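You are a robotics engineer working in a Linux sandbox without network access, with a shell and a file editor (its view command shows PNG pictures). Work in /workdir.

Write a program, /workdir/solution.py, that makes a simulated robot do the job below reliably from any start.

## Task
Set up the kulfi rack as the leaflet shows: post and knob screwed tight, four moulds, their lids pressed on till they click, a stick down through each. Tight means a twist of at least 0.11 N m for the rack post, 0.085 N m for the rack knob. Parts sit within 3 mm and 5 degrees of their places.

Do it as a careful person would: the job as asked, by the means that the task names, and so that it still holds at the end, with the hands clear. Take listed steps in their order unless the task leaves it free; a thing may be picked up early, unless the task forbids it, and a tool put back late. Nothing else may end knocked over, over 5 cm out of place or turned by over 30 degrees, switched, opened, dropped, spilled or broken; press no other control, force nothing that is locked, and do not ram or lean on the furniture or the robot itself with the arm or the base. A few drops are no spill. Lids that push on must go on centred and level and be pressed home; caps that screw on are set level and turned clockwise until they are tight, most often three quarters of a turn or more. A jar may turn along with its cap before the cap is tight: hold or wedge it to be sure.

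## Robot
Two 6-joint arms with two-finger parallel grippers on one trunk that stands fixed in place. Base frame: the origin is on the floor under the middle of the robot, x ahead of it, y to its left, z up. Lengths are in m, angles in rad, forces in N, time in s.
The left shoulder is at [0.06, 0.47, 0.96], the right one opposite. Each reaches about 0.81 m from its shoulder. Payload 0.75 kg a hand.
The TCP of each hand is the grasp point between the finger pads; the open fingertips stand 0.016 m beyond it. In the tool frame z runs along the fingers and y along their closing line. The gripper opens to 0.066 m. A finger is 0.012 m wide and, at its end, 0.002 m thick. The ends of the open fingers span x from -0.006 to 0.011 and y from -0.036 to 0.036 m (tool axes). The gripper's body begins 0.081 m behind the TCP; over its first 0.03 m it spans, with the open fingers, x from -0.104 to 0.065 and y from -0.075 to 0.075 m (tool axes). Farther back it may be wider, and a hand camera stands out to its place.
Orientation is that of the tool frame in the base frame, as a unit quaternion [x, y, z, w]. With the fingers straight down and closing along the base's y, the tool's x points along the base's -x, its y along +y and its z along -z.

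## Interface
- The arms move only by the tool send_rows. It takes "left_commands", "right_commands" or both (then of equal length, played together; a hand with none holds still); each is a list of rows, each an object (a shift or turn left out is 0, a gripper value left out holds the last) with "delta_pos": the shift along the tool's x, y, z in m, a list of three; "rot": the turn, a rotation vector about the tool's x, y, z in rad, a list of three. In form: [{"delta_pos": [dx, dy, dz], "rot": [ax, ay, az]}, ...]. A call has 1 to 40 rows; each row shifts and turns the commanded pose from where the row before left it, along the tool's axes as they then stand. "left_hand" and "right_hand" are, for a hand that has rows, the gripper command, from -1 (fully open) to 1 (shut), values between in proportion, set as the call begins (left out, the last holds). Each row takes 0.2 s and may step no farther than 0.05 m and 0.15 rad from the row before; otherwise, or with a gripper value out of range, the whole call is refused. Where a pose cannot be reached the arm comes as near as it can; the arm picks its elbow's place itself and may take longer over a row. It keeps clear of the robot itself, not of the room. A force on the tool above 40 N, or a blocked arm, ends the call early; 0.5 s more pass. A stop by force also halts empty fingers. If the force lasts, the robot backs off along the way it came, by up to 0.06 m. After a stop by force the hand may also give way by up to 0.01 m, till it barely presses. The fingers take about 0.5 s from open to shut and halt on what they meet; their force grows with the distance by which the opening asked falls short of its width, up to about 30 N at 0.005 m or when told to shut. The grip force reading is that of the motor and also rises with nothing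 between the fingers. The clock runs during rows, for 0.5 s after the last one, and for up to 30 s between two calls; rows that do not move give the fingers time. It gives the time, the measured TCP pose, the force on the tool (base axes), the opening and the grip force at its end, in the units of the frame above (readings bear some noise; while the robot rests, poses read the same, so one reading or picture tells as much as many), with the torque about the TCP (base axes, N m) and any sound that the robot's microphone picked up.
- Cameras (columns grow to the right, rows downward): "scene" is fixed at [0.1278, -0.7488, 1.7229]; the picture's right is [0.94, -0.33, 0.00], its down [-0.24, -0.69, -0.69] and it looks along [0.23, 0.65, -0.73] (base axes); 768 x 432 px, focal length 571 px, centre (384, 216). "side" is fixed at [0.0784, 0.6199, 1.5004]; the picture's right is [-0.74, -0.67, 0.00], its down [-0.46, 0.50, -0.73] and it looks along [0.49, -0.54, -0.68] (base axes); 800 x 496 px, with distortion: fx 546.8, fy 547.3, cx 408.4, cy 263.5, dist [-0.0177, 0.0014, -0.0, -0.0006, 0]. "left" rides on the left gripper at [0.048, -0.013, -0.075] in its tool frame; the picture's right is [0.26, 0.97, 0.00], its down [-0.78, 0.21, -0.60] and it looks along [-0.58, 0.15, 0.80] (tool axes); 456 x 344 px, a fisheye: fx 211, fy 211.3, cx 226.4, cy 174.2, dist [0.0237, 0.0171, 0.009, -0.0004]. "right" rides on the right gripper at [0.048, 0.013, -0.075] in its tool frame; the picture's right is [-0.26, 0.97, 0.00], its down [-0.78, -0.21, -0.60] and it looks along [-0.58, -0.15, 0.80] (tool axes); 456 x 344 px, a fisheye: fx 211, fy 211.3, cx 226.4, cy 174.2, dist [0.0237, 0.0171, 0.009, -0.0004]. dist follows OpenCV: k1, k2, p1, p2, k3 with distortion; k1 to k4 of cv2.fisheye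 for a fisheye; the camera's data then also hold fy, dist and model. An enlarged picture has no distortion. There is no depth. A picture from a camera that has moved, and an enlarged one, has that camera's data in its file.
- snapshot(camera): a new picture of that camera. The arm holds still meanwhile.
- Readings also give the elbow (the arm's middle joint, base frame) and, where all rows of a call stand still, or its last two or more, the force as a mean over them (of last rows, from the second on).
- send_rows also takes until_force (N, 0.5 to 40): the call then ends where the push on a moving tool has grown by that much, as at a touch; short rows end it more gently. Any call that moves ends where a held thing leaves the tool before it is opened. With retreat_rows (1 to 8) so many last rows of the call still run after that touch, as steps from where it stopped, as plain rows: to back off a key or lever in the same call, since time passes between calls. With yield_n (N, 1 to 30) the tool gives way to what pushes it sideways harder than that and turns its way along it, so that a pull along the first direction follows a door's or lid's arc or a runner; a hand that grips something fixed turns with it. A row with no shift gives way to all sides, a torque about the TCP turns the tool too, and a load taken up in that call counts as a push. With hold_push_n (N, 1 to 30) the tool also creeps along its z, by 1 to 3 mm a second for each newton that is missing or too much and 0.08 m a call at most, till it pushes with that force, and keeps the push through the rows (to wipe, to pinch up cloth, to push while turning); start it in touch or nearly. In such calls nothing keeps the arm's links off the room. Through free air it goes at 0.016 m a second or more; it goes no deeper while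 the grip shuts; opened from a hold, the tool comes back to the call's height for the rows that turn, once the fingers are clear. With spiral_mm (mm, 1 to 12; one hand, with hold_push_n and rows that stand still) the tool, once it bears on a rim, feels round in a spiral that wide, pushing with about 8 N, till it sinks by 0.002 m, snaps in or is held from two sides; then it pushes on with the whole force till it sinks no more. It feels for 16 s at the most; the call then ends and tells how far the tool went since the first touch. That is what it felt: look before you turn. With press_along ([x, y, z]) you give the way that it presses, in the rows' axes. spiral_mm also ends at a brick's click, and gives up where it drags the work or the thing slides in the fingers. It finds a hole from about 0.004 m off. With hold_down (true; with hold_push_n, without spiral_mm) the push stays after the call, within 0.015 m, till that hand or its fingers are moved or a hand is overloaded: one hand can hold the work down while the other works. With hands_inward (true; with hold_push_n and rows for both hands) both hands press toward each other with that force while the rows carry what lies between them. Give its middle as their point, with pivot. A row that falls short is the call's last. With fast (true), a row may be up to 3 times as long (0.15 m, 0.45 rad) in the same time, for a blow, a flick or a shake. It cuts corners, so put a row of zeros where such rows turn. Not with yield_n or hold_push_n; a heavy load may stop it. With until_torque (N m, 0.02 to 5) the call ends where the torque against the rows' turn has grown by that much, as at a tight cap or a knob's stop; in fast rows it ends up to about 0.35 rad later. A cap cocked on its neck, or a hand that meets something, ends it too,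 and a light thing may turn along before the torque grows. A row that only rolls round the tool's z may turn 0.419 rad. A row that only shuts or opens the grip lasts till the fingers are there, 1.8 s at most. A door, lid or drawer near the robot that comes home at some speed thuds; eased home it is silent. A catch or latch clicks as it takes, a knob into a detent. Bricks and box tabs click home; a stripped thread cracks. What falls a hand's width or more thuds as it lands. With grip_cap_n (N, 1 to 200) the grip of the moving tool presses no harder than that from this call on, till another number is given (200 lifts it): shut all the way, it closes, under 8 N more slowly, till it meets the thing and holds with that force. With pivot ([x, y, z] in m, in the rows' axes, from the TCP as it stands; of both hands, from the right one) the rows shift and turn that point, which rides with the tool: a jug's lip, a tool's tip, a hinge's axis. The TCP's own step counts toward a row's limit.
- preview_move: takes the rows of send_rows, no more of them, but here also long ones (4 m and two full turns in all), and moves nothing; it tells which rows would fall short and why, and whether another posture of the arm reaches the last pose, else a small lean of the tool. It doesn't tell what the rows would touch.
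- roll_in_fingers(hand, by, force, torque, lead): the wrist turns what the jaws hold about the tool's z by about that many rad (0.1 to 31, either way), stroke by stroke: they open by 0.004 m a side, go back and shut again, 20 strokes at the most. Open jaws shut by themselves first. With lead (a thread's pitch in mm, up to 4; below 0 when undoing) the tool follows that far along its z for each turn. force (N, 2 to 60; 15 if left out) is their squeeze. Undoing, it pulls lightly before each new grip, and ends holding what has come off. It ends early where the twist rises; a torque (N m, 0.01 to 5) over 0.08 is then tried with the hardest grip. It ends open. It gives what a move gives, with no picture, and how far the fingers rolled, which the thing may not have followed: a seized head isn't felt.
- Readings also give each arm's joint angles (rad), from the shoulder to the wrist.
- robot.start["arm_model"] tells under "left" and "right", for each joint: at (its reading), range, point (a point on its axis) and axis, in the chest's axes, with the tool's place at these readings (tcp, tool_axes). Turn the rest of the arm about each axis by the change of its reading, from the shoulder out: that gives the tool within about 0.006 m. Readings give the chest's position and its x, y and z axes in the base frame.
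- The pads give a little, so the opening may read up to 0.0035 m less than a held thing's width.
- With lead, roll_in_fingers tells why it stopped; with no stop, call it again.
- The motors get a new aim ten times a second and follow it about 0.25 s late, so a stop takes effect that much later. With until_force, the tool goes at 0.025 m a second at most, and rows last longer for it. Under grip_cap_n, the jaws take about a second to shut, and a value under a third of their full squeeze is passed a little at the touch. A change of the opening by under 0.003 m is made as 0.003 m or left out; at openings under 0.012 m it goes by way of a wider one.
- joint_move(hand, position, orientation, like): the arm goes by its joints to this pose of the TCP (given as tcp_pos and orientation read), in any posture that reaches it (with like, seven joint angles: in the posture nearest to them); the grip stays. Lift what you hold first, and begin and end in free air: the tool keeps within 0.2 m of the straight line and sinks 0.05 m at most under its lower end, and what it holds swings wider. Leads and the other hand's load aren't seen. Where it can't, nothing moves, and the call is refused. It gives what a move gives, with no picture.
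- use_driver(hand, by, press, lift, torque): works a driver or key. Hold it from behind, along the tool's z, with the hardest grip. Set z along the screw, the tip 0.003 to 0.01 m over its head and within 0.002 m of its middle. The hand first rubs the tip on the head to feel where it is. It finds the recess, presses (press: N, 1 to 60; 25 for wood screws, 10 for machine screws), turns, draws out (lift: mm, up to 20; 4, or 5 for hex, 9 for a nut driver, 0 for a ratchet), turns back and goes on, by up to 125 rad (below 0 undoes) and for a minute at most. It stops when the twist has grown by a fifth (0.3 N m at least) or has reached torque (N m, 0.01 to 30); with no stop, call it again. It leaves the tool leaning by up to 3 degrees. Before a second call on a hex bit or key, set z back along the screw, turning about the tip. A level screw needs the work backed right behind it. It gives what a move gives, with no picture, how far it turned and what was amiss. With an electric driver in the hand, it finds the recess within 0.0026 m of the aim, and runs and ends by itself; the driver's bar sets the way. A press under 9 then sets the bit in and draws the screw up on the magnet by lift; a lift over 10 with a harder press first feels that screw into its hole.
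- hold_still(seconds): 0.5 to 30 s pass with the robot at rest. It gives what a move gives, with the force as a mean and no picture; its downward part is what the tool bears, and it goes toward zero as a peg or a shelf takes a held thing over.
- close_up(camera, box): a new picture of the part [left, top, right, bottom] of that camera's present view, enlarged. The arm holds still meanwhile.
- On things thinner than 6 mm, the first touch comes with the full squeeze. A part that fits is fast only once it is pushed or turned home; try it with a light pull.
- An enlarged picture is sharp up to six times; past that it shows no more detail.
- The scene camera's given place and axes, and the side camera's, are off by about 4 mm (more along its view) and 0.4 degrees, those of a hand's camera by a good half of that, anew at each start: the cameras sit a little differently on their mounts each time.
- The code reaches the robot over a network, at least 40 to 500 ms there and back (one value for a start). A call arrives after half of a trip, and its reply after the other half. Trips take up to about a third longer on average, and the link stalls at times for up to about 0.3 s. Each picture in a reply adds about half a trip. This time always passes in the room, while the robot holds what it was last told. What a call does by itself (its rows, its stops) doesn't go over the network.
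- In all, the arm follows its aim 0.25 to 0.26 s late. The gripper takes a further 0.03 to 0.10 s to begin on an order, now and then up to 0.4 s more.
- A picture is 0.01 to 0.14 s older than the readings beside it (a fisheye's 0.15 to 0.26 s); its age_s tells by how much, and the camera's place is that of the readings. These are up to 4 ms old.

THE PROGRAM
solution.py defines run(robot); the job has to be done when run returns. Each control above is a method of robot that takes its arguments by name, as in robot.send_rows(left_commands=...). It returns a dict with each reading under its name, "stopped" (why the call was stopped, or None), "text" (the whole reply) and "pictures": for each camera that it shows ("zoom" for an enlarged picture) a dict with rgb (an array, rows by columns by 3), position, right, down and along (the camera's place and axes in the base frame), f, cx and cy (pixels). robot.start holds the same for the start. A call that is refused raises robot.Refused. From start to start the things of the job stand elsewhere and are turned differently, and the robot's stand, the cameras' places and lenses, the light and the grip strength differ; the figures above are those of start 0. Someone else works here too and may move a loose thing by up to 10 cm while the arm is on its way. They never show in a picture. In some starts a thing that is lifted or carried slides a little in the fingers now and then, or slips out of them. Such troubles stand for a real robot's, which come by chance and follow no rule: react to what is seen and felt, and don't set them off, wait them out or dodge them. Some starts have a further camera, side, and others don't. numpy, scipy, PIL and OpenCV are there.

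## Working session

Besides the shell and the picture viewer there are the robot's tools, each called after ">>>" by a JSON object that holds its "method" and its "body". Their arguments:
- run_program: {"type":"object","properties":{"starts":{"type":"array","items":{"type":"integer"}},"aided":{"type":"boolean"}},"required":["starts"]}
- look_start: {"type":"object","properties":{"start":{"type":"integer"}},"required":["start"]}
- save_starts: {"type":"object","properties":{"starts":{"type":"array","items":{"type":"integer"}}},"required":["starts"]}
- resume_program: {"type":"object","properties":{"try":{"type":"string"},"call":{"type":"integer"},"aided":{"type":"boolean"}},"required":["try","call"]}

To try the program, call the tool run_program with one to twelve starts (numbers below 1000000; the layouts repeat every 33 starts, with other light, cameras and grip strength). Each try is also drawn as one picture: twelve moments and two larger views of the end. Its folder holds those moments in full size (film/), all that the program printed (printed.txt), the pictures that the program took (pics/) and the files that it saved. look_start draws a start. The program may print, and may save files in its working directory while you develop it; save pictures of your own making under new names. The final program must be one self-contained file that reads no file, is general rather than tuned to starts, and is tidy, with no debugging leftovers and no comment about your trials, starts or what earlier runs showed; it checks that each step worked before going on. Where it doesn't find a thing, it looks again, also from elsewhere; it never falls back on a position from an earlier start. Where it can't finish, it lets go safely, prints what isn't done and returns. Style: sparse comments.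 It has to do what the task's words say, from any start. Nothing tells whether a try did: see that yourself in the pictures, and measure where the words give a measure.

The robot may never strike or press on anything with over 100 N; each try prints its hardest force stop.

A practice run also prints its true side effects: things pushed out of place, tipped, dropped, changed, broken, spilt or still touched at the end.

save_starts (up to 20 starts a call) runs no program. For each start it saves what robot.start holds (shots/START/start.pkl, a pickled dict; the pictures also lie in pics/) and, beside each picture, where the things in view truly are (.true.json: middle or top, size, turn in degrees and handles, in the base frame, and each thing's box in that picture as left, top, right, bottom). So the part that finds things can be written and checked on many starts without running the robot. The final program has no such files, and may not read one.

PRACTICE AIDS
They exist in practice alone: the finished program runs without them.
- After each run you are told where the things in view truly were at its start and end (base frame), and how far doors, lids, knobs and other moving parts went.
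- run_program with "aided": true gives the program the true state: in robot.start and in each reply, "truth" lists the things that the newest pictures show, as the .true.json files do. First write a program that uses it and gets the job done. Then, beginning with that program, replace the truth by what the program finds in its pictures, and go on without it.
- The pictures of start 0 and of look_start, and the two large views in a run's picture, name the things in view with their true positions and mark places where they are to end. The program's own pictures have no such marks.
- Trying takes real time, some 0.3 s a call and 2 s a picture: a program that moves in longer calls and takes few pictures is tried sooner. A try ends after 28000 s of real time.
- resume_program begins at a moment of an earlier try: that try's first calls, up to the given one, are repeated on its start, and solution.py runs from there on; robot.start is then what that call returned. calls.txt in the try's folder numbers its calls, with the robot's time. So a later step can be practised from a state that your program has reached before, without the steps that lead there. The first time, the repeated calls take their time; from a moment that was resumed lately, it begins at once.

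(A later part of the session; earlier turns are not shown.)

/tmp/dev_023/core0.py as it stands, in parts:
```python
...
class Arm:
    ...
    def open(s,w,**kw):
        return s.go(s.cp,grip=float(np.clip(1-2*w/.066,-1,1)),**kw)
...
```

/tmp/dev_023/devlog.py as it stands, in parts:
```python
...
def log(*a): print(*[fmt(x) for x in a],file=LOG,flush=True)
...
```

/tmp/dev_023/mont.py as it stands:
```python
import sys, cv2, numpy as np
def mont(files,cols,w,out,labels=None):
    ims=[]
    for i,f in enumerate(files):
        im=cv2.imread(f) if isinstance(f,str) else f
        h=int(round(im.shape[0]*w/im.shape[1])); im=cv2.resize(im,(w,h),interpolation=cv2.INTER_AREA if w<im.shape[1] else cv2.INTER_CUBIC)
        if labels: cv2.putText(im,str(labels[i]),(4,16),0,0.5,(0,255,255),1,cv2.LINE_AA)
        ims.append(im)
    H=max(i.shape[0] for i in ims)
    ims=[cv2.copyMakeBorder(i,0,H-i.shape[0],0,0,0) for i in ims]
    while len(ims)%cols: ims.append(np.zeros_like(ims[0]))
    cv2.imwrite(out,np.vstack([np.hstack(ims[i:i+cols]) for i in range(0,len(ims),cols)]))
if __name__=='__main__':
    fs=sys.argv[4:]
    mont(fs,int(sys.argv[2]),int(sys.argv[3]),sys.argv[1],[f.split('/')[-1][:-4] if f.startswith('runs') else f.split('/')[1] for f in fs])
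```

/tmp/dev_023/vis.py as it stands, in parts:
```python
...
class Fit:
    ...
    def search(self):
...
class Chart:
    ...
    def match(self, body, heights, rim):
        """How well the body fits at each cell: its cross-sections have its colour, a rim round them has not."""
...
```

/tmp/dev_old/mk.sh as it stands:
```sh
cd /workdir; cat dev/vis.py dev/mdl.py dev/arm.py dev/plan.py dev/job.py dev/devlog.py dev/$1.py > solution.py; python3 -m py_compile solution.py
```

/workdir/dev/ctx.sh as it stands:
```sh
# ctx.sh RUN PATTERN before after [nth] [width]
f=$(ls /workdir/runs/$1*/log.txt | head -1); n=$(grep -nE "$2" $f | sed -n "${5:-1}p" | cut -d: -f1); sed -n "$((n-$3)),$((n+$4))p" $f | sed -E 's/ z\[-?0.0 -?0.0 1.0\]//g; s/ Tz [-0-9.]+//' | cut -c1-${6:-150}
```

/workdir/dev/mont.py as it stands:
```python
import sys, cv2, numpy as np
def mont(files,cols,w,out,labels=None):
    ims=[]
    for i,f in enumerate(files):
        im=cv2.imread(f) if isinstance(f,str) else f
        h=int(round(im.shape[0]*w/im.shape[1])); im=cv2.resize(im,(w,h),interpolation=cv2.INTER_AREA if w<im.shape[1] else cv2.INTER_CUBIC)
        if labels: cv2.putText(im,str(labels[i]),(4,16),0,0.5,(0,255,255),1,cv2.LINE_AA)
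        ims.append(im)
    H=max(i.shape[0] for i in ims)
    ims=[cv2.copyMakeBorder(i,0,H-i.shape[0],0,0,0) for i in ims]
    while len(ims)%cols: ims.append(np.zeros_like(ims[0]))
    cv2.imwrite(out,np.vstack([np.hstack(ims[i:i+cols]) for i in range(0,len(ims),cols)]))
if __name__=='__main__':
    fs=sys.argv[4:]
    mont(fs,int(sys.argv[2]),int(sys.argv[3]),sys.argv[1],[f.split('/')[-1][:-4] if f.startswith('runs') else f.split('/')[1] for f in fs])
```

```bash
cd /workdir; grep -h 'out of reach' runs/023_*/log.txt | cut -c60-520 | sed -E 's/.*(left|right) hand out/\1 hand out/' | sed -E 's/[0-9]+/N/g' | sort | uniq -c; grep -c 'out of reach' runs/023_*/log.txt | grep -v ':0'; python3 dev/dbg.py 023_start53 '[55,56,57]' 3 520; sh dev/ctx.sh 023_start43 TROUBLE 19 0 | grep -v '^pic'; sh dev/ctx.sh 023_start56 TROUBLE 19 0 | grep -v '^pic'
```

```text
      1 left hand out of reach, approached as far as the arm can: row N (row N: the arm would meet the robot's body; short by N.N m and N.N rad)
      6 right hand out of reach, approached as far as the arm can: row N (row N: the arm would meet the robot's body; short by N.N m and N.N rad)
runs/023_start60/log.txt:1
runs/023_start62/log.txt:6
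over [-1.3 -1.3 16.9] [-0.009 0.001 1]
 . 748 r send 3 [371 -149.2 896.8] lag [-3 -4 -13] F [-8 -7 1] op 13.6 33
over [0.4 0 10.2] [-0.008 0.004 1]
 . 750 r send 3 [372.6 -147.5 890.9] lag [2 0 -8] F [1 1 4] op 13.6 33
over [2.79 2.59 4.34] [-0.016 -0.004 1]
 . 753 r send 14 [374 -146.1 887] lag [4 2 -1] F [4 0 14] op 14 33
enter [3 2.37 0.48] [0.01 0.029 1]
 . 759 r send 21 [373.6 -146.5 887.3] lag [4 2 1] F [4 0 15] op 14 33
enter [2.82 3.71 0.99] [-0.003 0.009 1]
 . 766 r send 30 [373.1 -148.1 887.9] lag [1 0 -11] F [8 3 7] op 14 33
enter [2.55 2.87 0.85] [0.002 0.011 1]
TROUBLE the lid did not go in
over [1.4 2.22 3.75] [-0.02 -0.014 1]
 . 812 r send 2 [336.3 -140.4 889.5] lag [1 -2 -23] F [4 6 -5] op 13.9 33
over [2.9 0.28 4.92] [-0.031 -0.014 0.999]
 . 814 r send 2 [335.2 -139 888.5] lag [1 -2 -23] F [3 8 -3] op 13.9 33
over [1.19 1.41 4.82] [-0.026 -0.021 0.999]
 . 817 r send 14 [336.2 -136.7 884.2] lag [2 2 -5] F [-3 -2 9] op 13.9 33
enter [2.5 3.23 0.01] [0.012 0.011 1]
 . 823 r send 21 [339.1 -136.5 882.9] lag [4 3 -5] F [2 1 7] op 13.9 33
enter [4.04 4.87 -1.34] [0.009 -0.032 0.999]
enter [3.77 4.36 -1.16] [0.05 -0.031 0.998]
TROUBLE the lid did not go in
```

View /tmp/a.png

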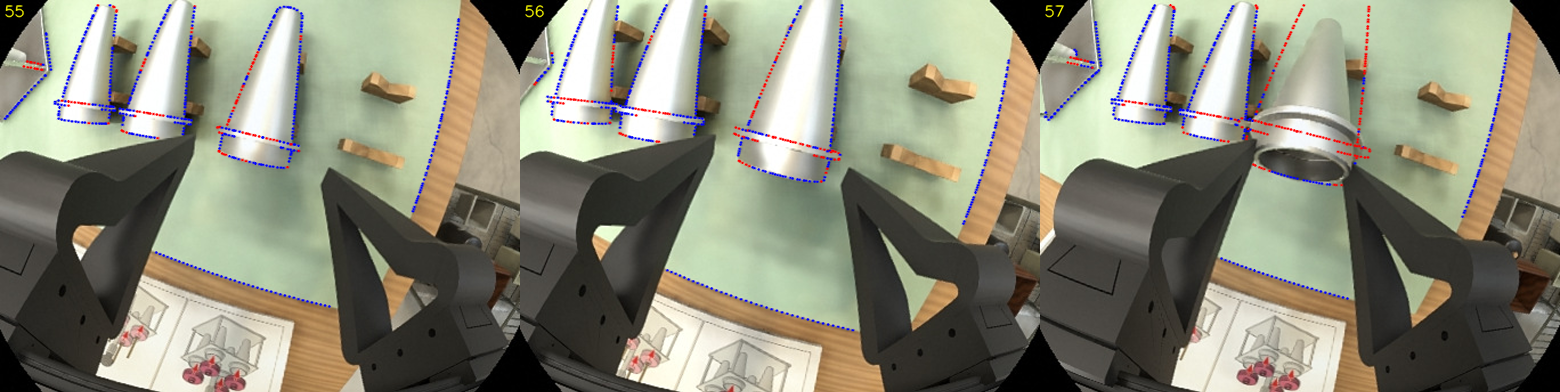

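```bash
cd /workdir; cat > dev/st.py <<'EOF'
import sys,re,glob,numpy as np,collections
np.set_printoptions(suppress=True,precision=2,linewidth=200)
S=collections.defaultdict(list); num=lambda s:[float(x) for x in re.findall(r'-?\d+\.?\d*(?:e-?\d+)?',s)]
for f in sorted(glob.glob(f'/workdir/runs/{sys.argv[1]}*/log.txt')):
    L=open(f).read().split('\n'); step=''; held=None; phase=''; st=f.split('start')[1].split('/')[0]
    for i,l in enumerate(L):
        if l.startswith('## ') and ' t ' in l: step=re.sub(r' \d.*| t .*','',l[3:]).replace('the ','')
        m=re.search(r'\((post|knob|mould|lid|stick) <.*?> (\d+) ([\d.]+)\)$',l)
        if l.startswith('at grasp'):
            S['grasp miss'].append((np.linalg.norm(num(l)[:3]),st,i)); phase='lift'; op=float(re.search(r'op (\S+)',L[i+1])[1]) if ' op ' in L[i+1] else 0; arm=L[i+1].split()[2]
        if re.match(r' \. .* open 0.0[1-9]',l) and f' {locals().get("arm")} ' in l: phase=''
        if m and l.startswith('pic'):
            z='zoom' in l; k=m[1]; sh=float(m[3])
            if phase=='lift': S[k+' opening'].append((op,st,i)); S[k+' lift'].append((sh,st,i)); phase='held'
            elif phase=='held': S[k+(' zoom' if z else ' own')].append((sh,st,i))
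            else: S[k+(' confirm' if z else ' lying')].append((sh,st,i))
        if l.startswith('enter') and not any(x.startswith('enter') for x in L[i-6:i]):
            v=num(l); S[step+' enter xy'].append((np.hypot(*v[:2]),st,i)); S[step+' enter z'].append((v[2],st,i))
            v=num([x for x in L[:i] if x.startswith('over')][-1]); S[step+' over xy'].append((np.hypot(*v[:2]),st,i))
        if l.startswith('snap'): S['snap N'].append((num(l)[0],st,i))
        if l.startswith('left at'): S[step+' left z'].append((num(l)[2],st,i))
        if l.startswith('  twist'): S[step+' twist'].append((num(l)[0],st,i))
        if l.startswith('foot') and not L[i+2].startswith('foot'): S[step+' foot z'].append((num(l)[2+(step=='mould')],st,i))
for k in sorted(S):
    if len(sys.argv)>2 and not re.search(sys.argv[2],k): continue
    v=sorted(S[k]); print(f'{k:16s}{len(v):4d}',np.percentile([x[0] for x in v],[0,5,25,50,75,95,100]),f'lo {v[0][1]}:{v[0][2]} hi {v[-1][1]}:{v[-1][2]}')
EOF
python3 dev/st.py 023
```

```text
grasp miss       147 [ 0.27  0.46  0.82  1.06  1.37  2.28 34.65] lo 35:654 hi 62:508
knob confirm      12 [0.51 0.53 0.56 0.6  0.63 0.65 0.66] lo 64:216 hi 53:174
knob enter xy     12 [0.23 0.24 0.27 0.4  0.49 0.91 1.  ] lo 62:231 hi 43:205
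knob enter z      12 [-2.97 -2.79 -2.6  -2.54 -2.49 -1.79 -0.98] lo 43:205 hi 60:219
knob left z       12 [0.1  0.16 0.3  0.45 0.62 0.94 1.  ] lo 35:220 hi 33:214
knob lift         12 [0.58 0.59 0.62 0.66 0.69 0.76 0.82] lo 43:170 hi 64:184
knob lying        26 [0.   0.2  0.64 0.67 0.72 0.77 0.77] lo 62:175 hi 64:176
knob opening      12 [34.   34.11 34.2  34.25 34.3  34.45 34.5 ] lo 35:181 hi 36:199
knob over xy      12 [0.09 0.16 0.63 1.2  1.43 1.7  1.75] lo 43:205 hi 56:198
knob own          78 [0.49 0.5  0.56 0.62 0.65 0.7  0.78] lo 33:194 hi 64:187
knob twist        12 [0.26 0.31 0.39 0.53 0.55 0.63 0.65] lo 56:256 hi 53:223
knob zoom         66 [0.3  0.37 0.51 0.58 0.61 0.67 0.68] lo 60:200 hi 43:182
lid confirm       33 [0.52 0.56 0.65 0.69 0.71 0.76 0.78] lo 36:600 hi 48:653
lid enter xy      35 [0.14 0.32 0.52 1.28 1.54 2.54 4.08] lo 36:591 hi 56:686
lid enter z       35 [-8.9  -8.73 -8.4  -7.5  -6.47 -1.16  0.48] lo 43:474 hi 43:624
lid left z        33 [-0.9  -0.2   0.5   0.8   1.1   1.86  2.1 ] lo 35:696 hi 62:495
lid lift          43 [0.54 0.68 0.72 0.75 0.78 0.8  0.84] lo 56:570 hi 42:50
lid lying         93 [0.   0.62 0.66 0.69 0.73 0.76 0.78] lo 35:553 hi 42:65
lid opening       43 [12.7  12.91 13.3  13.6  13.7  13.89 14.  ] lo 60:455 hi 62:460
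lid over xy       35 [0.2  0.44 0.8  0.92 1.68 2.39 3.81] lo 35:535 hi 43:624
lid own          217 [0.49 0.62 0.68 0.73 0.76 0.8  0.82] lo 56:688 hi 64:69
lid zoom         172 [0.24 0.41 0.58 0.63 0.68 0.72 0.77] lo 56:714 hi 48:639
mould confirm     41 [0.53 0.53 0.57 0.6  0.63 0.65 0.67] lo 35:430 hi 33:343
mould foot z      41 [ 1.84  2.85  4.09  4.93 18.1  30.1  31.1 ] lo 43:297 hi 56:433
mould left z      41 [-1.7 -1.  -0.3 -0.1  0.2  0.5  0.6] lo 60:438 hi 62:413
mould lift        41 [0.19 0.48 0.55 0.6  0.62 0.66 0.67] lo 53:277 hi 42:367
mould lying       85 [0.2  0.52 0.58 0.61 0.65 0.68 0.69] lo 53:344 hi 64:402
mould opening     41 [40.9 41.  41.2 42.3 42.4 42.6 42.8] lo 43:280 hi 42:417
mould own        176 [0.21 0.41 0.53 0.58 0.62 0.66 0.68] lo 53:291 hi 48:298
post confirm      12 [0.53 0.55 0.56 0.59 0.62 0.66 0.69] lo 62:125 hi 144:94
post enter xy     12 [0.1  0.18 0.28 0.34 0.43 0.62 0.64] lo 35:116 hi 62:122
post enter z      12 [-3.97 -3.91 -3.8  -3.65 -3.54 -3.36 -3.31] lo 36:118 hi 43:109
post left z       12 [-0.3  -0.3  -0.12  0.1   0.43  0.73  0.9 ] lo 144:95 hi 43:113
post lift         12 [0.54 0.54 0.56 0.61 0.63 0.67 0.68] lo 33:80 hi 53:54
post lying        24 [0.48 0.54 0.59 0.62 0.65 0.68 0.69] lo 33:74 hi 53:44
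post opening      12 [20.6  20.66 20.7  20.8  20.9  20.95 21.  ] lo 43:76 hi 36:83
post over xy      12 [0.22 0.26 0.52 0.87 1.61 1.86 1.91] lo 144:91 hi 33:111
post own          73 [0.58 0.59 0.61 0.64 0.65 0.68 0.69] lo 42:139 hi 53:75
post twist        15 [0.17 0.19 0.24 0.29 0.36 0.43 0.49] lo 36:164 hi 144:131
post zoom         61 [0.46 0.48 0.53 0.59 0.63 0.68 0.7 ] lo 60:107 hi 144:90
snap N            33 [22. 22. 27. 27. 27. 29. 32.] lo 35:613 hi 36:653
stick confirm     32 [0.43 0.55 0.62 0.66 0.77 0.82 0.85] lo 60:783 hi 43:719
stick enter xy    32 [0.1  0.16 0.32 0.52 0.71 1.38 1.99] lo 35:792 hi 64:706
stick enter z     32 [-18.3  -17.34 -15.33 -14.2  -12.88  -9.71  -9.3 ] lo 48:700 hi 35:744
stick foot z      32 [-2.11 -1.74 -0.46  0.33  1.27  2.78  3.28] lo 36:839 hi 56:838
stick left z      32 [-1.   -0.65 -0.2   0.    0.4   1.21  3.  ] lo 64:670 hi 35:910
stick lift        34 [0.56 0.59 0.66 0.69 0.76 0.86 0.86] lo 35:633 hi 56:751
stick lying       70 [0.53 0.57 0.64 0.67 0.74 0.82 0.85] lo 64:718 hi 56:745
stick opening     34 [3.3  3.36 3.5  3.6  3.7  3.8  3.8 ] lo 35:633 hi 48:816
stick over xy     32 [0.09 0.24 0.53 1.15 1.47 1.93 2.61] lo 36:836 hi 64:706
stick own        174 [0.63 0.69 0.75 0.78 0.81 0.84 0.87] lo 36:818 hi 43:681
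stick zoom       140 [0.46 0.56 0.62 0.67 0.73 0.79 0.83] lo 33:778 hi 64:705
```

```bash
cd /workdir && wc -l dev/*.py && cat dev/mk.sh && cat dev/vis.py
```

```text
   243 dev/arm.py
    29 dev/bundle.py
    54 dev/core0.py
    49 dev/dbg.py
    31 dev/devlog.py
    16 dev/e1.py
    23 dev/e2.py
    29 dev/e3.py
    21 dev/e4.py
    35 dev/e5.py
    22 dev/e6.py
     9 dev/e7.py
    44 dev/e8.py
     6 dev/ed.py
     9 dev/f1.py
    69 dev/f2.py
     8 dev/fr.py
    20 dev/g1.py
     9 dev/g2.py
    10 dev/g3.py
    52 dev/geo.py
   840 dev/job.py
    12 dev/k1.py
    23 dev/k2.py
    11 dev/k3.py
    49 dev/mdl.py
   119 dev/mock.py
    15 dev/mont.py
    20 dev/off.py
    61 dev/plan.py
    13 dev/plot.py
    16 dev/s1.py
    21 dev/s2.py
    26 dev/st.py
     1 dev/stop.py
    12 dev/summ.py
    12 dev/t1.py
    28 dev/t2.py
    10 dev/t3.py
    16 dev/t4.py
    13 dev/t5.py
    15 dev/t6.py
    30 dev/t7.py
    14 dev/t8.py
    20 dev/t9.py
    13 dev/top.py
   480 dev/vis.py
  2678 total
cd /workdir; cat dev/vis.py dev/mdl.py dev/arm.py dev/plan.py dev/job.py dev/devlog.py ${1:+dev/$1.py} > solution.py; python3 -m py_compile solution.py
from collections import namedtuple
from functools import lru_cache, partial
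from itertools import product

import numpy as np
import cv2
from scipy.ndimage import gaussian_filter1d, maximum_filter1d
from scipy.spatial import ConvexHull
from scipy.spatial.transform import Rotation

X, Y, Z = np.eye(3)


def unit(v):
    v = np.asarray(v, float)
    return v / (np.linalg.norm(v, axis=-1, keepdims=True) + 1e-12)


def rot(v):
    return Rotation.from_rotvec(v).as_matrix()


def rotvec(R):
    return Rotation.from_matrix(R).as_rotvec()


def swing(a, b):
    """The shortest turn that takes direction a to direction b."""
    n = np.cross(unit(a), unit(b))
    return rot(unit(n) * np.arctan2(np.linalg.norm(n), unit(a) @ unit(b)))


class Trouble(Exception):
    pass


class Pose:
    def __init__(self, p=(0, 0, 0), R=np.eye(3)):
        self.p, self.R = np.array(p, float), np.array(R, float)

    def __matmul__(self, other):
        if isinstance(other, Pose):
            return Pose(self @ other.p, self.R @ other.R)
        return np.asarray(other, float) @ self.R.T + self.p

    @property
    def inv(self):
        return Pose(-self.p @ self.R, self.R.T)

    @property
    def z(self):
        return self.R[:, 2]

    def shifted(self, d):
        return Pose(self.p + d, self.R)

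    def lifted(self, height):
        """Raised across its y axis, so that open fingers come off what lies between them."""
        return self.shifted(unit(Z - self.R[:, 1] * self.R[2, 1]) * height)

    def twisted(self, t):
        return Pose(self.p + t[:3], rot(t[3:]) @ self.R)

    def twist_to(self, other):
        return np.r_[other.p - self.p, rotvec(other.R @ self.R.T)]

    def toward(self, other, share):
        return self.twisted(share * self.twist_to(other))


# ---------------------------------------------------------------- shapes

OTHER, GREEN, STEEL, WOOD, PINK, BLACK = range(6)
# log(R/G), log(B/G) and weighted log brightness, all against the green board
TINT = np.array([[.15, .08, 0], [0, 0, 0], [.11, .11, 0], [.32, -.18, -.04], [.56, .29, -.04], [.11, .11, -.38]])


def ring(z, r, at=(0, 0)):
    a = np.linspace(0, 2 * np.pi, int(np.clip(r * 6000 + .4, 24, 130)), endpoint=False)
    return (np.c_[at[0] + r * np.cos(a), at[1] + r * np.sin(a), 0 * a + z],
            np.c_[-np.sin(a), np.cos(a), 0 * a])


def segment(a, b):
    n = int(np.clip(np.linalg.norm(b - a) / .001 + .4, 3, 200))
    return a + (b - a) * ((np.arange(n) + .5) / n)[:, None], np.tile(unit(b - a), (n, 1))


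def joined(lines):
    return [np.vstack(part) for part in zip(*lines)]


class Cone:
    """A frustum along z."""

    def __init__(self, stuff, z0, z1, r0, r1=None, at=(0, 0)):
        self.stuff, self.z0, self.z1, self.r0, self.r1 = stuff, z0, z1, r0, r1 or r0
        self.at, self.slope = np.array([*at, 0]), (self.r1 - r0) / (z1 - z0)
        self.rims = [ring(z0, r0, at), ring(z1, self.r1, at)]
        self.centre, self.radius = self.at + Z * (z0 + z1) / 2, np.hypot((z1 - z0) / 2, max(r0, self.r1))
        rings = np.linspace([z0, r0], [z1, self.r1], min(int((z1 - z0) / .005), 30) + 2)
        self.points = np.vstack([ring(z, r, at)[0][::6] for z, r in rings])

    def edges(self, eye):
        e = eye - self.at
        c = (self.r0 + self.slope * (e[2] - self.z0)) / (np.hypot(e[0], e[1]) + 1e-9)
        lines = list(self.rims)
        for side in (-1, 1) if abs(c) < 1 else ():
            a = np.arctan2(e[1], e[0]) + side * np.arccos(c)
            u = np.array([np.cos(a), np.sin(a), 0])
            lines.append(segment(self.at + u * self.r0 + Z * self.z0, self.at + u * self.r1 + Z * self.z1))
        return joined(lines)

    def hit(self, eye, d):
        e = eye - self.at
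        ta, tb = (self.z0 - e[2]) / d[:, 2], (self.z1 - e[2]) / d[:, 2]
        t0, t1 = np.maximum(np.minimum(ta, tb), 0), np.maximum(ta, tb)
        r, dr = self.r0 + self.slope * (e[2] - self.z0), self.slope * d[:, 2]
        a, b, c = (d[:, :2] ** 2).sum(1) - dr ** 2, d[:, :2] @ e[:2] - r * dr, e[:2] @ e[:2] - r * r
        disc = b * b - a * c
        t = (-b - np.sqrt(np.abs(disc))) / (a + 1e-15)
        t = np.where((disc > 0) & (t > t0), t, np.inf)
        t = np.where((a * t0 + 2 * b) * t0 + c < 0, t0, t)
        return np.where(t < t1, t, np.inf)

    def gap(self, P):
        P = P - self.at
        z = np.clip(P[:, 2], self.z0, self.z1)
        out = np.c_[np.hypot(P[:, 0], P[:, 1]) - self.r0 - self.slope * (z - self.z0),
                    np.maximum(self.z0 - P[:, 2], P[:, 2] - self.z1)]
        return np.linalg.norm(np.maximum(out, 0), axis=1) + np.minimum(out.max(1), 0)


class Hull:
    """A convex solid; with holes, a thin plate in the xy plane."""

    def __init__(self, stuff, points, holes=(), bore=0.):
        self.stuff, self.holes, self.bore = stuff, np.array(holes).reshape(-1, 2), bore
        hull = ConvexHull(points)
        self.planes, P = np.unique(hull.equations.round(7), axis=0), hull.points
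        creases = {tuple(sorted(np.delete(hull.simplices[i], k))) for i, near in enumerate(hull.neighbors)
                   for k, j in enumerate(near) if hull.equations[i, :3] @ hull.equations[j, :3] < .95}
        lines = [segment(P[i], P[j]) for i, j in sorted(creases)]
        lines += [ring(z, bore, at) for at in self.holes for z in (P[:, 2].min(), P[:, 2].max())]
        self.lines, self.centre = joined(lines), (P.min(0) + P.max(0)) / 2
        self.radius, self.points = np.linalg.norm(P - self.centre, axis=1).max(), np.vstack([P, self.lines[0][::5]])

    def edges(self, eye):
        return self.lines

    def hit(self, eye, d):
        rate = d @ self.planes[:, :3].T + 1e-12
        t = -(self.planes[:, :3] @ eye + self.planes[:, 3]) / rate
        t0, t1 = np.where(rate < 0, t, 0).max(1), np.where(rate > 0, t, np.inf).min(1)
        solid = (t0 < t1) & (t1 > 0)
        for at in self.holes:
            solid &= np.maximum(*(np.linalg.norm(eye[:2] + s[:, None] * d[:, :2] - at, axis=1)
                                  for s in (t0, t1))) > self.bore
        return np.where(solid, t0, np.inf)

    def gap(self, P):
        gap = (P @ self.planes[:, :3].T + self.planes[:, 3]).max(1)
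        for at in self.holes:
            gap = np.maximum(gap, self.bore - np.linalg.norm(P[:, :2] - at, axis=1))
        return gap


def box(stuff, xs, ys, zs, **holes):
    return Hull(stuff, [(x, y, z) for x in xs for y in ys for z in zs], **holes)


class Body:
    """Pieces at a pose, which may ride on another body."""
    lost = False

    def __init__(self, name, pieces, pose=Pose(), carrier=None):
        self.name, self.pieces, self.local, self.carrier = name, pieces, pose, carrier

    @property
    def pose(self):
        return self.carrier.pose @ self.local if self.carrier else self.local

    @pose.setter
    def pose(self, pose):
        self.local = self.carrier.pose.inv @ pose if self.carrier else pose

    def ride(self, carrier):
        pose, self.carrier = self.pose, carrier
        self.pose = pose

    def follows(self, other):
        return self is other or bool(self.carrier) and self.carrier.follows(other)

    def at(self, pose):
        return Body(self.name, self.pieces, pose)

    @property
    def points(self):
        return self.pose @ np.vstack([piece.points for piece in self.pieces])


class Obstacles:
    def __init__(self, bodies):
        self.pieces = [(body.pose.inv, piece, body.pose @ piece.points) for body in bodies for piece in body.pieces]
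        self.names = [body.name for body in bodies for _ in body.pieces]  #D
        self.centres = np.array([body.pose @ piece.centre for body in bodies for piece in body.pieces])
        self.radii = np.array([piece.radius for _, piece, _ in self.pieces])

    def gap(self, bodies, enough=.02, least=-1):
        """The clearance of the bodies; it is only worked out between least and enough."""
        gap = enough
        for body in bodies:
            centres = body.pose @ [piece.centre for piece in body.pieces]
            radii, back = np.array([piece.radius for piece in body.pieces]), body.pose.inv
            rough = np.linalg.norm(self.centres[:, None] - centres, axis=2) - self.radii[:, None] - radii
            for i in np.flatnonzero(rough.min(1) < gap):
                into, other, points = self.pieces[i]
                near = [p for p, g in zip(body.pieces, other.gap(into @ centres) - radii) if g < gap]
                if near:
                    found = other.gap(into @ (body.pose @ np.vstack([p.points for p in near]))).min()
                    if other.radius < .15:
                        found = min(found, *(p.gap(back @ points).min() for p in near))
                    if found < gap: self.nearest = self.names[i]  #D
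                    gap = min(gap, found)
                    if gap < least:
                        return gap
        return gap


def cast(bodies, eye, rays):
    """Distance, material and body index of what each ray meets first."""
    far, stuff, which = np.full(len(rays), 9.), np.full(len(rays), OTHER), np.full(len(rays), -1)
    for i, body in enumerate(bodies):
        back = body.pose.inv
        e, d = back @ eye, rays @ back.R.T + 1e-12
        for piece in body.pieces:
            c = piece.centre - e
            near = np.flatnonzero(c @ c - (d @ c) ** 2 < piece.radius ** 2)
            if len(near):
                t = piece.hit(e, d[near])
                first = t < far[near]
                near = near[first]
                far[near], stuff[near], which[near] = t[first], piece.stuff, i
    return far, stuff, which


# ---------------------------------------------------------------- pictures

class View:
    def __init__(self, pic):
        axes = np.array([pic['right'], pic['down'], pic['along']], float).T
        self.read = Pose(pic['position'], Rotation.from_matrix(axes).as_matrix())
        self.f = np.array([pic['f'], pic.get('fy', pic['f'])])
        self.c = np.array([pic['cx'], pic['cy']]) - .5
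        self.fisheye = pic.get('model') == 'fisheye'
        k = np.array(pic.get('dist', np.zeros(4)), float)
        self.k = np.r_[k[3::-1] if self.fisheye else k[1::-1], 1]
        self.rgb = cv2.GaussianBlur(np.asarray(pic['rgb'], np.float32), (0, 0), .6)
        self.size = np.array(self.rgb.shape[1::-1])
        L = np.log(self.rgb + 10)
        self.tint = np.dstack([L[..., 0] - L[..., 1], L[..., 2] - L[..., 1], .3 * L[..., 1]])
        greenish = (self.tint[..., :2] @ [1, .75] < -.13) & (self.tint[..., 0] < .03) & (self.rgb[..., 1] > 90)
        self.board = np.median(self.tint[greenish], 0) if greenish.sum() > 200 else np.array([-.1, -.2, 1.55])

    def px(self, Q):
        """Pixels of points given in the camera's frame."""
        r = np.hypot(Q[..., 0], Q[..., 1]) + 1e-12
        t = np.arctan2(r, Q[..., 2])
        t = np.minimum(t, 1.7) if self.fisheye else np.tan(np.minimum(t, 1.2))
        return Q[..., :2] * (t * np.polyval(self.k, t * t) / r)[..., None] * self.f + self.c

    def rays(self, uv):
        n = (np.asarray(uv, float) - self.c) / self.f
        t = d = np.hypot(n[..., 0], n[..., 1]) + 1e-12
        for _ in range(10):
            t = .4 * t + .6 * d / np.polyval(self.k, t * t)
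        t = t if self.fisheye else np.arctan(t)
        return np.concatenate([n * (np.sin(t) / d)[..., None], np.cos(t)[..., None]], -1)

    def shows(self, uv, margin=2):
        inside = ((uv >= margin) & (uv < self.size - 1 - margin)).all(-1)
        return inside & (np.linalg.norm(uv - self.c, axis=-1) < 236) if self.fisheye else inside

    def likeness(self, uv, stuff):
        """How much the picture looks like that material at these pixels, from 0 to 1."""
        u, v = np.clip(np.round(uv), 0, self.size - 1).astype(int).T
        tint = np.minimum(self.tint[v, u] - self.board, [1, 1, 0])
        worth = np.exp(-(((tint[:, None] - TINT[1:]) * [1, 1, .6]) ** 2).sum(2) / .005) + 1e-300
        return worth[:, stuff - 1] / worth.sum(1)

    def sample(self, image, uv):
        return cv2.remap(image, uv.astype(np.float32), None, cv2.INTER_CUBIC, borderMode=cv2.BORDER_REPLICATE)


class Outline:
    """The visible outlines of some bodies in one view, and the picture's edges across them."""
    STEP = .5

    def __init__(self, view, camera, bodies, traced, reach):
        eye, found = camera.p, []
        for i in traced:
            body = bodies[i]
            P, T = joined([piece.edges(body.pose.inv @ eye) for piece in body.pieces])
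            found.append((body.pose @ P, T @ body.pose.R.T, np.full((len(P), 1), i)))
        P, T, owner = joined(found)
        Q = camera.inv @ P
        uv = view.px(Q)
        keep = np.flatnonzero(view.shows(uv, 4))
        keep = keep[cast(bodies, eye, unit(P[keep] - eye))[0] > np.linalg.norm(Q[keep], axis=1) - .001]
        along = view.px(Q[keep] + 1e-5 * T[keep] @ camera.R) - uv[keep]
        normal = unit(along)[:, ::-1] * [1, -1]
        (da, a, ia), (db, b, ib) = (cast(bodies, eye, view.rays(uv[keep] + s * normal) @ camera.R.T) for s in (-.4, .4))
        outline = ((ia != ib) | (a != b) | (np.abs(da - db) > .005)) & ~((a == BLACK) & (b == BLACK))
        chosen = np.flatnonzero(outline)
        chosen = chosen[np.unique((uv[keep][chosen] // 3) @ [1, 4096], return_index=True)[1]]
        keep, normal = keep[chosen], normal[chosen]
        a, b = (cast(bodies, eye, view.rays(uv[keep] + s * normal) @ camera.R.T)[1] for s in (-2, 2))
        clear = (a == BLACK) | (b == BLACK)
        clear = ~clear | np.array([bodies[i].pieces[0].stuff == BLACK for i in owner[keep, 0]], bool)
        keep, normal, a, b = keep[clear], normal[clear], a[clear], b[clear]
        self.P, self.owner, self.uv = P[keep], owner[keep, 0], uv[keep]
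        self.keep = keep  #D
        # pixels across the outline for each metre that a point moves
        self.gain = np.stack([((view.px(Q[keep] + 1e-6 * e) - self.uv) * normal).sum(1) for e in camera.R], 1) * 1e6
        self.offsets = np.arange(-reach - 2, reach + 2.1, self.STEP)
        if not len(keep):
            self.score = self.place = np.zeros((0, len(self.offsets)))
            return
        grid = self.uv[:, None] + self.offsets[:, None] * normal[:, None]
        side = normal[:, None, ::-1] * [1, -1]
        rgb, tint = (sum(view.sample(image, grid + s * side) for s in (-1, 0, 1)) / 3 for image in (view.rgb, view.tint))
        slope = np.linalg.norm(np.gradient(rgb, self.STEP, axis=1), axis=2)
        before, after = np.roll(slope, 1, 1), np.roll(slope, -1, 1)
        peak = (slope > before) & (slope >= after) & view.shows(grid)
        peak[:, :4] = peak[:, -4:] = False
        self.place = self.offsets + self.STEP * .5 * peak * (after - before) / (np.abs(before + after - 2 * slope) + 1e-6)
        expected = TINT[a] - TINT[b]
        match = ((np.roll(tint, 4, 1) - np.roll(tint, -4, 1)) @ expected[..., None])[..., 0]
        match = np.clip(1.05 * match / ((expected ** 2).sum(1)[:, None] + 1e-9), 0, 1)
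        match[(a == b) | (a == OTHER) | (b == OTHER)] = .5
        match = np.maximum(match, .5 * ((a == STEEL) | (b == STEEL))[:, None])
        strength = slope / (rgb.mean(2) + 40)
        self.score = peak * match * strength ** 2 / (strength ** 2 + .05 ** 2)


class Fit:
    """Refines poses against the edges in a picture.

    free maps the camera (a Body without pieces) and any bodies, carriers first, to matrices
    whose columns are the twists of one standard deviation.
    """

    def __init__(self, view, camera, bodies, free, traced):
        self.view, self.camera, self.bodies, self.free = view, camera, bodies, free
        self.traced = [i for i, body in enumerate(bodies) if body in traced]
        self.origin = {body: body.local for body in free}
        ends = np.cumsum([0] + [A.shape[1] for A in free.values()])
        self.span = {body: slice(*ends[i:i + 2]) for i, body in enumerate(free)}
        self.x, self.cov = np.zeros(ends[-1]), np.eye(ends[-1])
        self.search()
        for reach, blurs in ((7, (3, 2, 1.5)), (4, (1.5, 1, .8)), (3, (.9, .7, .6))):
            self.trace(reach)
            self.settle(blurs)

    def place(self, x):
        self.x = x
        for body, A in self.free.items():
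            body.local = self.origin[body]
            body.pose = body.pose.twisted(A @ x[self.span[body]])

    def trace(self, reach):
        o = Outline(self.view, self.camera.pose, self.bodies, self.traced, reach)
        self.outlines, self.views = [o], [self.view]  #D
        P, gain, self.owner, self.offsets, self.score, self.where = o.P, o.gain, o.owner, o.offsets, o.score, o.place
        self.J = np.zeros((len(P), len(self.x)))
        for body, A in self.free.items():
            sign = np.array([other.follows(body) for other in self.bodies], float)[self.owner] - (body is self.camera)
            self.J[:, self.span[body]] = sign[:, None] * np.c_[gain, np.cross(P - body.pose.p, gain)] @ A

    def search(self):
        self.trace(1)
        if len(self.J) < 8:
            return
        spread = np.percentile(np.linalg.norm(self.J, axis=1), 80)
        if spread < 1.2:
            return
        self.trace(int(min(3.5 * spread + 3, 60)))
        pick = np.arange(0, len(self.J), 1 + len(self.J) // 400)
        J, rng = self.J[pick], np.random.default_rng(0)
        mean, cov = np.zeros(len(self.x)), 1.5 * np.eye(len(self.x))
        for blur in np.geomspace(max(spread / 3, 1.5), 1.5, 5) / Outline.STEP:
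            field = gaussian_filter1d(maximum_filter1d(self.score[pick], 2 * int(blur) + 1, axis=1), blur / 2, axis=1)
            field[:, [0, -1]] = field.mean(1, keepdims=True)
            tries = rng.multivariate_normal(mean, cov, 1500)
            cell = np.clip((tries @ J.T - self.offsets[0]) / Outline.STEP + .5, 0, len(self.offsets) - 1).astype(int)
            worth = field[np.arange(len(J)), cell].mean(1) - .004 * (tries ** 2).sum(1)
            best = tries[np.argsort(-worth)[:40]]
            mean, cov = best[:12].mean(0), 1.5 * np.atleast_2d(np.cov(best.T)) + 1e-6 * np.eye(len(mean))
        self.place(mean)

    def settle(self, blurs):
        step = np.zeros(len(self.x))
        for blur in np.repeat(blurs, 3):
            miss = self.where - (self.J @ step)[:, None]
            w = self.score ** 2 * np.exp(-.5 * (miss / blur) ** 2)
            miss = (w * miss).sum(1) / (w.sum(1) + 1e-12)
            weight = w.sum(1) / (w.sum(1) + .08)
            Jw = self.J.T * weight / (1.6 * blur) ** 2
            self.cov = np.linalg.inv(Jw @ self.J + np.eye(len(step)))
            step = step + self.cov @ (Jw @ miss - self.x - step)
        self.weight = weight
        self.miss = miss  #D
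        self.place(self.x + step)

    def seen(self, body):
        """The share of the body's outline that the picture bears out."""
        mine = self.weight[self.owner == self.bodies.index(body)]
        return mine.sum() / (len(mine) + 4)

    def covariance(self, body):
        A, s = self.free[body], self.span[body]
        return A @ self.cov[s, s] @ A.T


class Sight(namedtuple('Sight', 'view camera hands')):
    """A view with its camera's pose and the robot's own parts as they stood."""

    def find(self, P, bodies, steep=-1):
        """Which of the points are in sight, with the sine of the look down at them at least steep, and their pixels."""
        uv, way = self.view.px(self.camera.inv @ P), P - self.camera.p
        i = np.flatnonzero(self.view.shows(uv) & (unit(way) @ -Z > steep))
        i = i[cast(bodies + self.hands, self.camera.p, unit(way[i]))[0] > np.linalg.norm(way[i], axis=1)]
        return i, uv[i]


class Chart:
    """A grid over the bench on which the colours in some sights are gathered; the known bodies hide parts of it."""

    def __init__(self, sights, bodies, origin, xs, ys, cell=.003, steep=.4):
        self.sights, self.bodies, self.cell, self.origin, self.steep, self.layers = sights, bodies, cell, origin, steep, {}
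        self.grid = np.stack(np.meshgrid(np.arange(*xs, cell), np.arange(*ys, cell), [0.], indexing='ij'), -1)[:, :, 0]

    def layer(self, height, stuff):
        """The likeness to a material at that height, and whether it could be seen."""
        if (height, stuff) not in self.layers:
            P = self.origin @ (self.grid.reshape(-1, 3) + Z * height)
            total, weight = np.zeros((2, len(P)))
            for sight in self.sights:
                i, uv = sight.find(P, self.bodies, self.steep)
                alike = [body for body in self.bodies + sight.hands if body.pieces[0].stuff == stuff]
                new = cast(alike, sight.camera.p, unit(P[i] - sight.camera.p))[2] < 0
                i, uv = i[new], uv[new]
                near = np.linalg.norm(P[i] - sight.camera.p, axis=1) ** -3
                total[i] += sight.view.likeness(uv, stuff) * near
                weight[i] += near
            self.layers[height, stuff] = [a.reshape(self.grid.shape[:2]).astype(np.float32)
                                          for a in (total / (weight + 1e-9), weight > 0)]
        return self.layers[height, stuff]

    def match(self, body, heights, rim):
        """How well the body fits at each cell: its cross-sections have its colour, a rim round them has not."""
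        n = int((np.linalg.norm(body.points[:, :2], axis=1).max() + rim) / self.cell) + 1
        P = np.mgrid[-n:n + 1, -n:n + 1, :1].reshape(3, -1).T * self.cell
        score = 0
        for height in heights:
            gap = np.min([piece.gap(body.pose.inv @ (P + Z * height)) for piece in body.pieces], 0).reshape(2 * n + 1, -1)
            for sign, kernel in (1, gap < .0005), (-1, (gap > .004) & (gap < rim)):
                like, seen = (cv2.filter2D(image, -1, kernel / max(kernel.sum(), 1), borderType=cv2.BORDER_CONSTANT)
                              for image in self.layer(height, body.pieces[0].stuff))
                score = score + sign * like / (seen * .7 + .3) / len(heights)
        return score

    def best(self, body, rests, heights, count=1, rim=.012):
        """The best matches as (score, pose) for a body that rests in one of these ways, no two in one place."""
        scores, found = np.array([self.match(body.at(rest), heights, rim) for rest in rests]), []
        for _ in range(count):
            k, i, j = np.unravel_index(scores.argmax(), scores.shape)
            found.append((scores[k, i, j], self.origin @ rests[k].shifted(self.grid[i, j])))
            scores[:, np.linalg.norm(self.grid - self.grid[i, j], axis=2) < .042] = -1
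        return found
```

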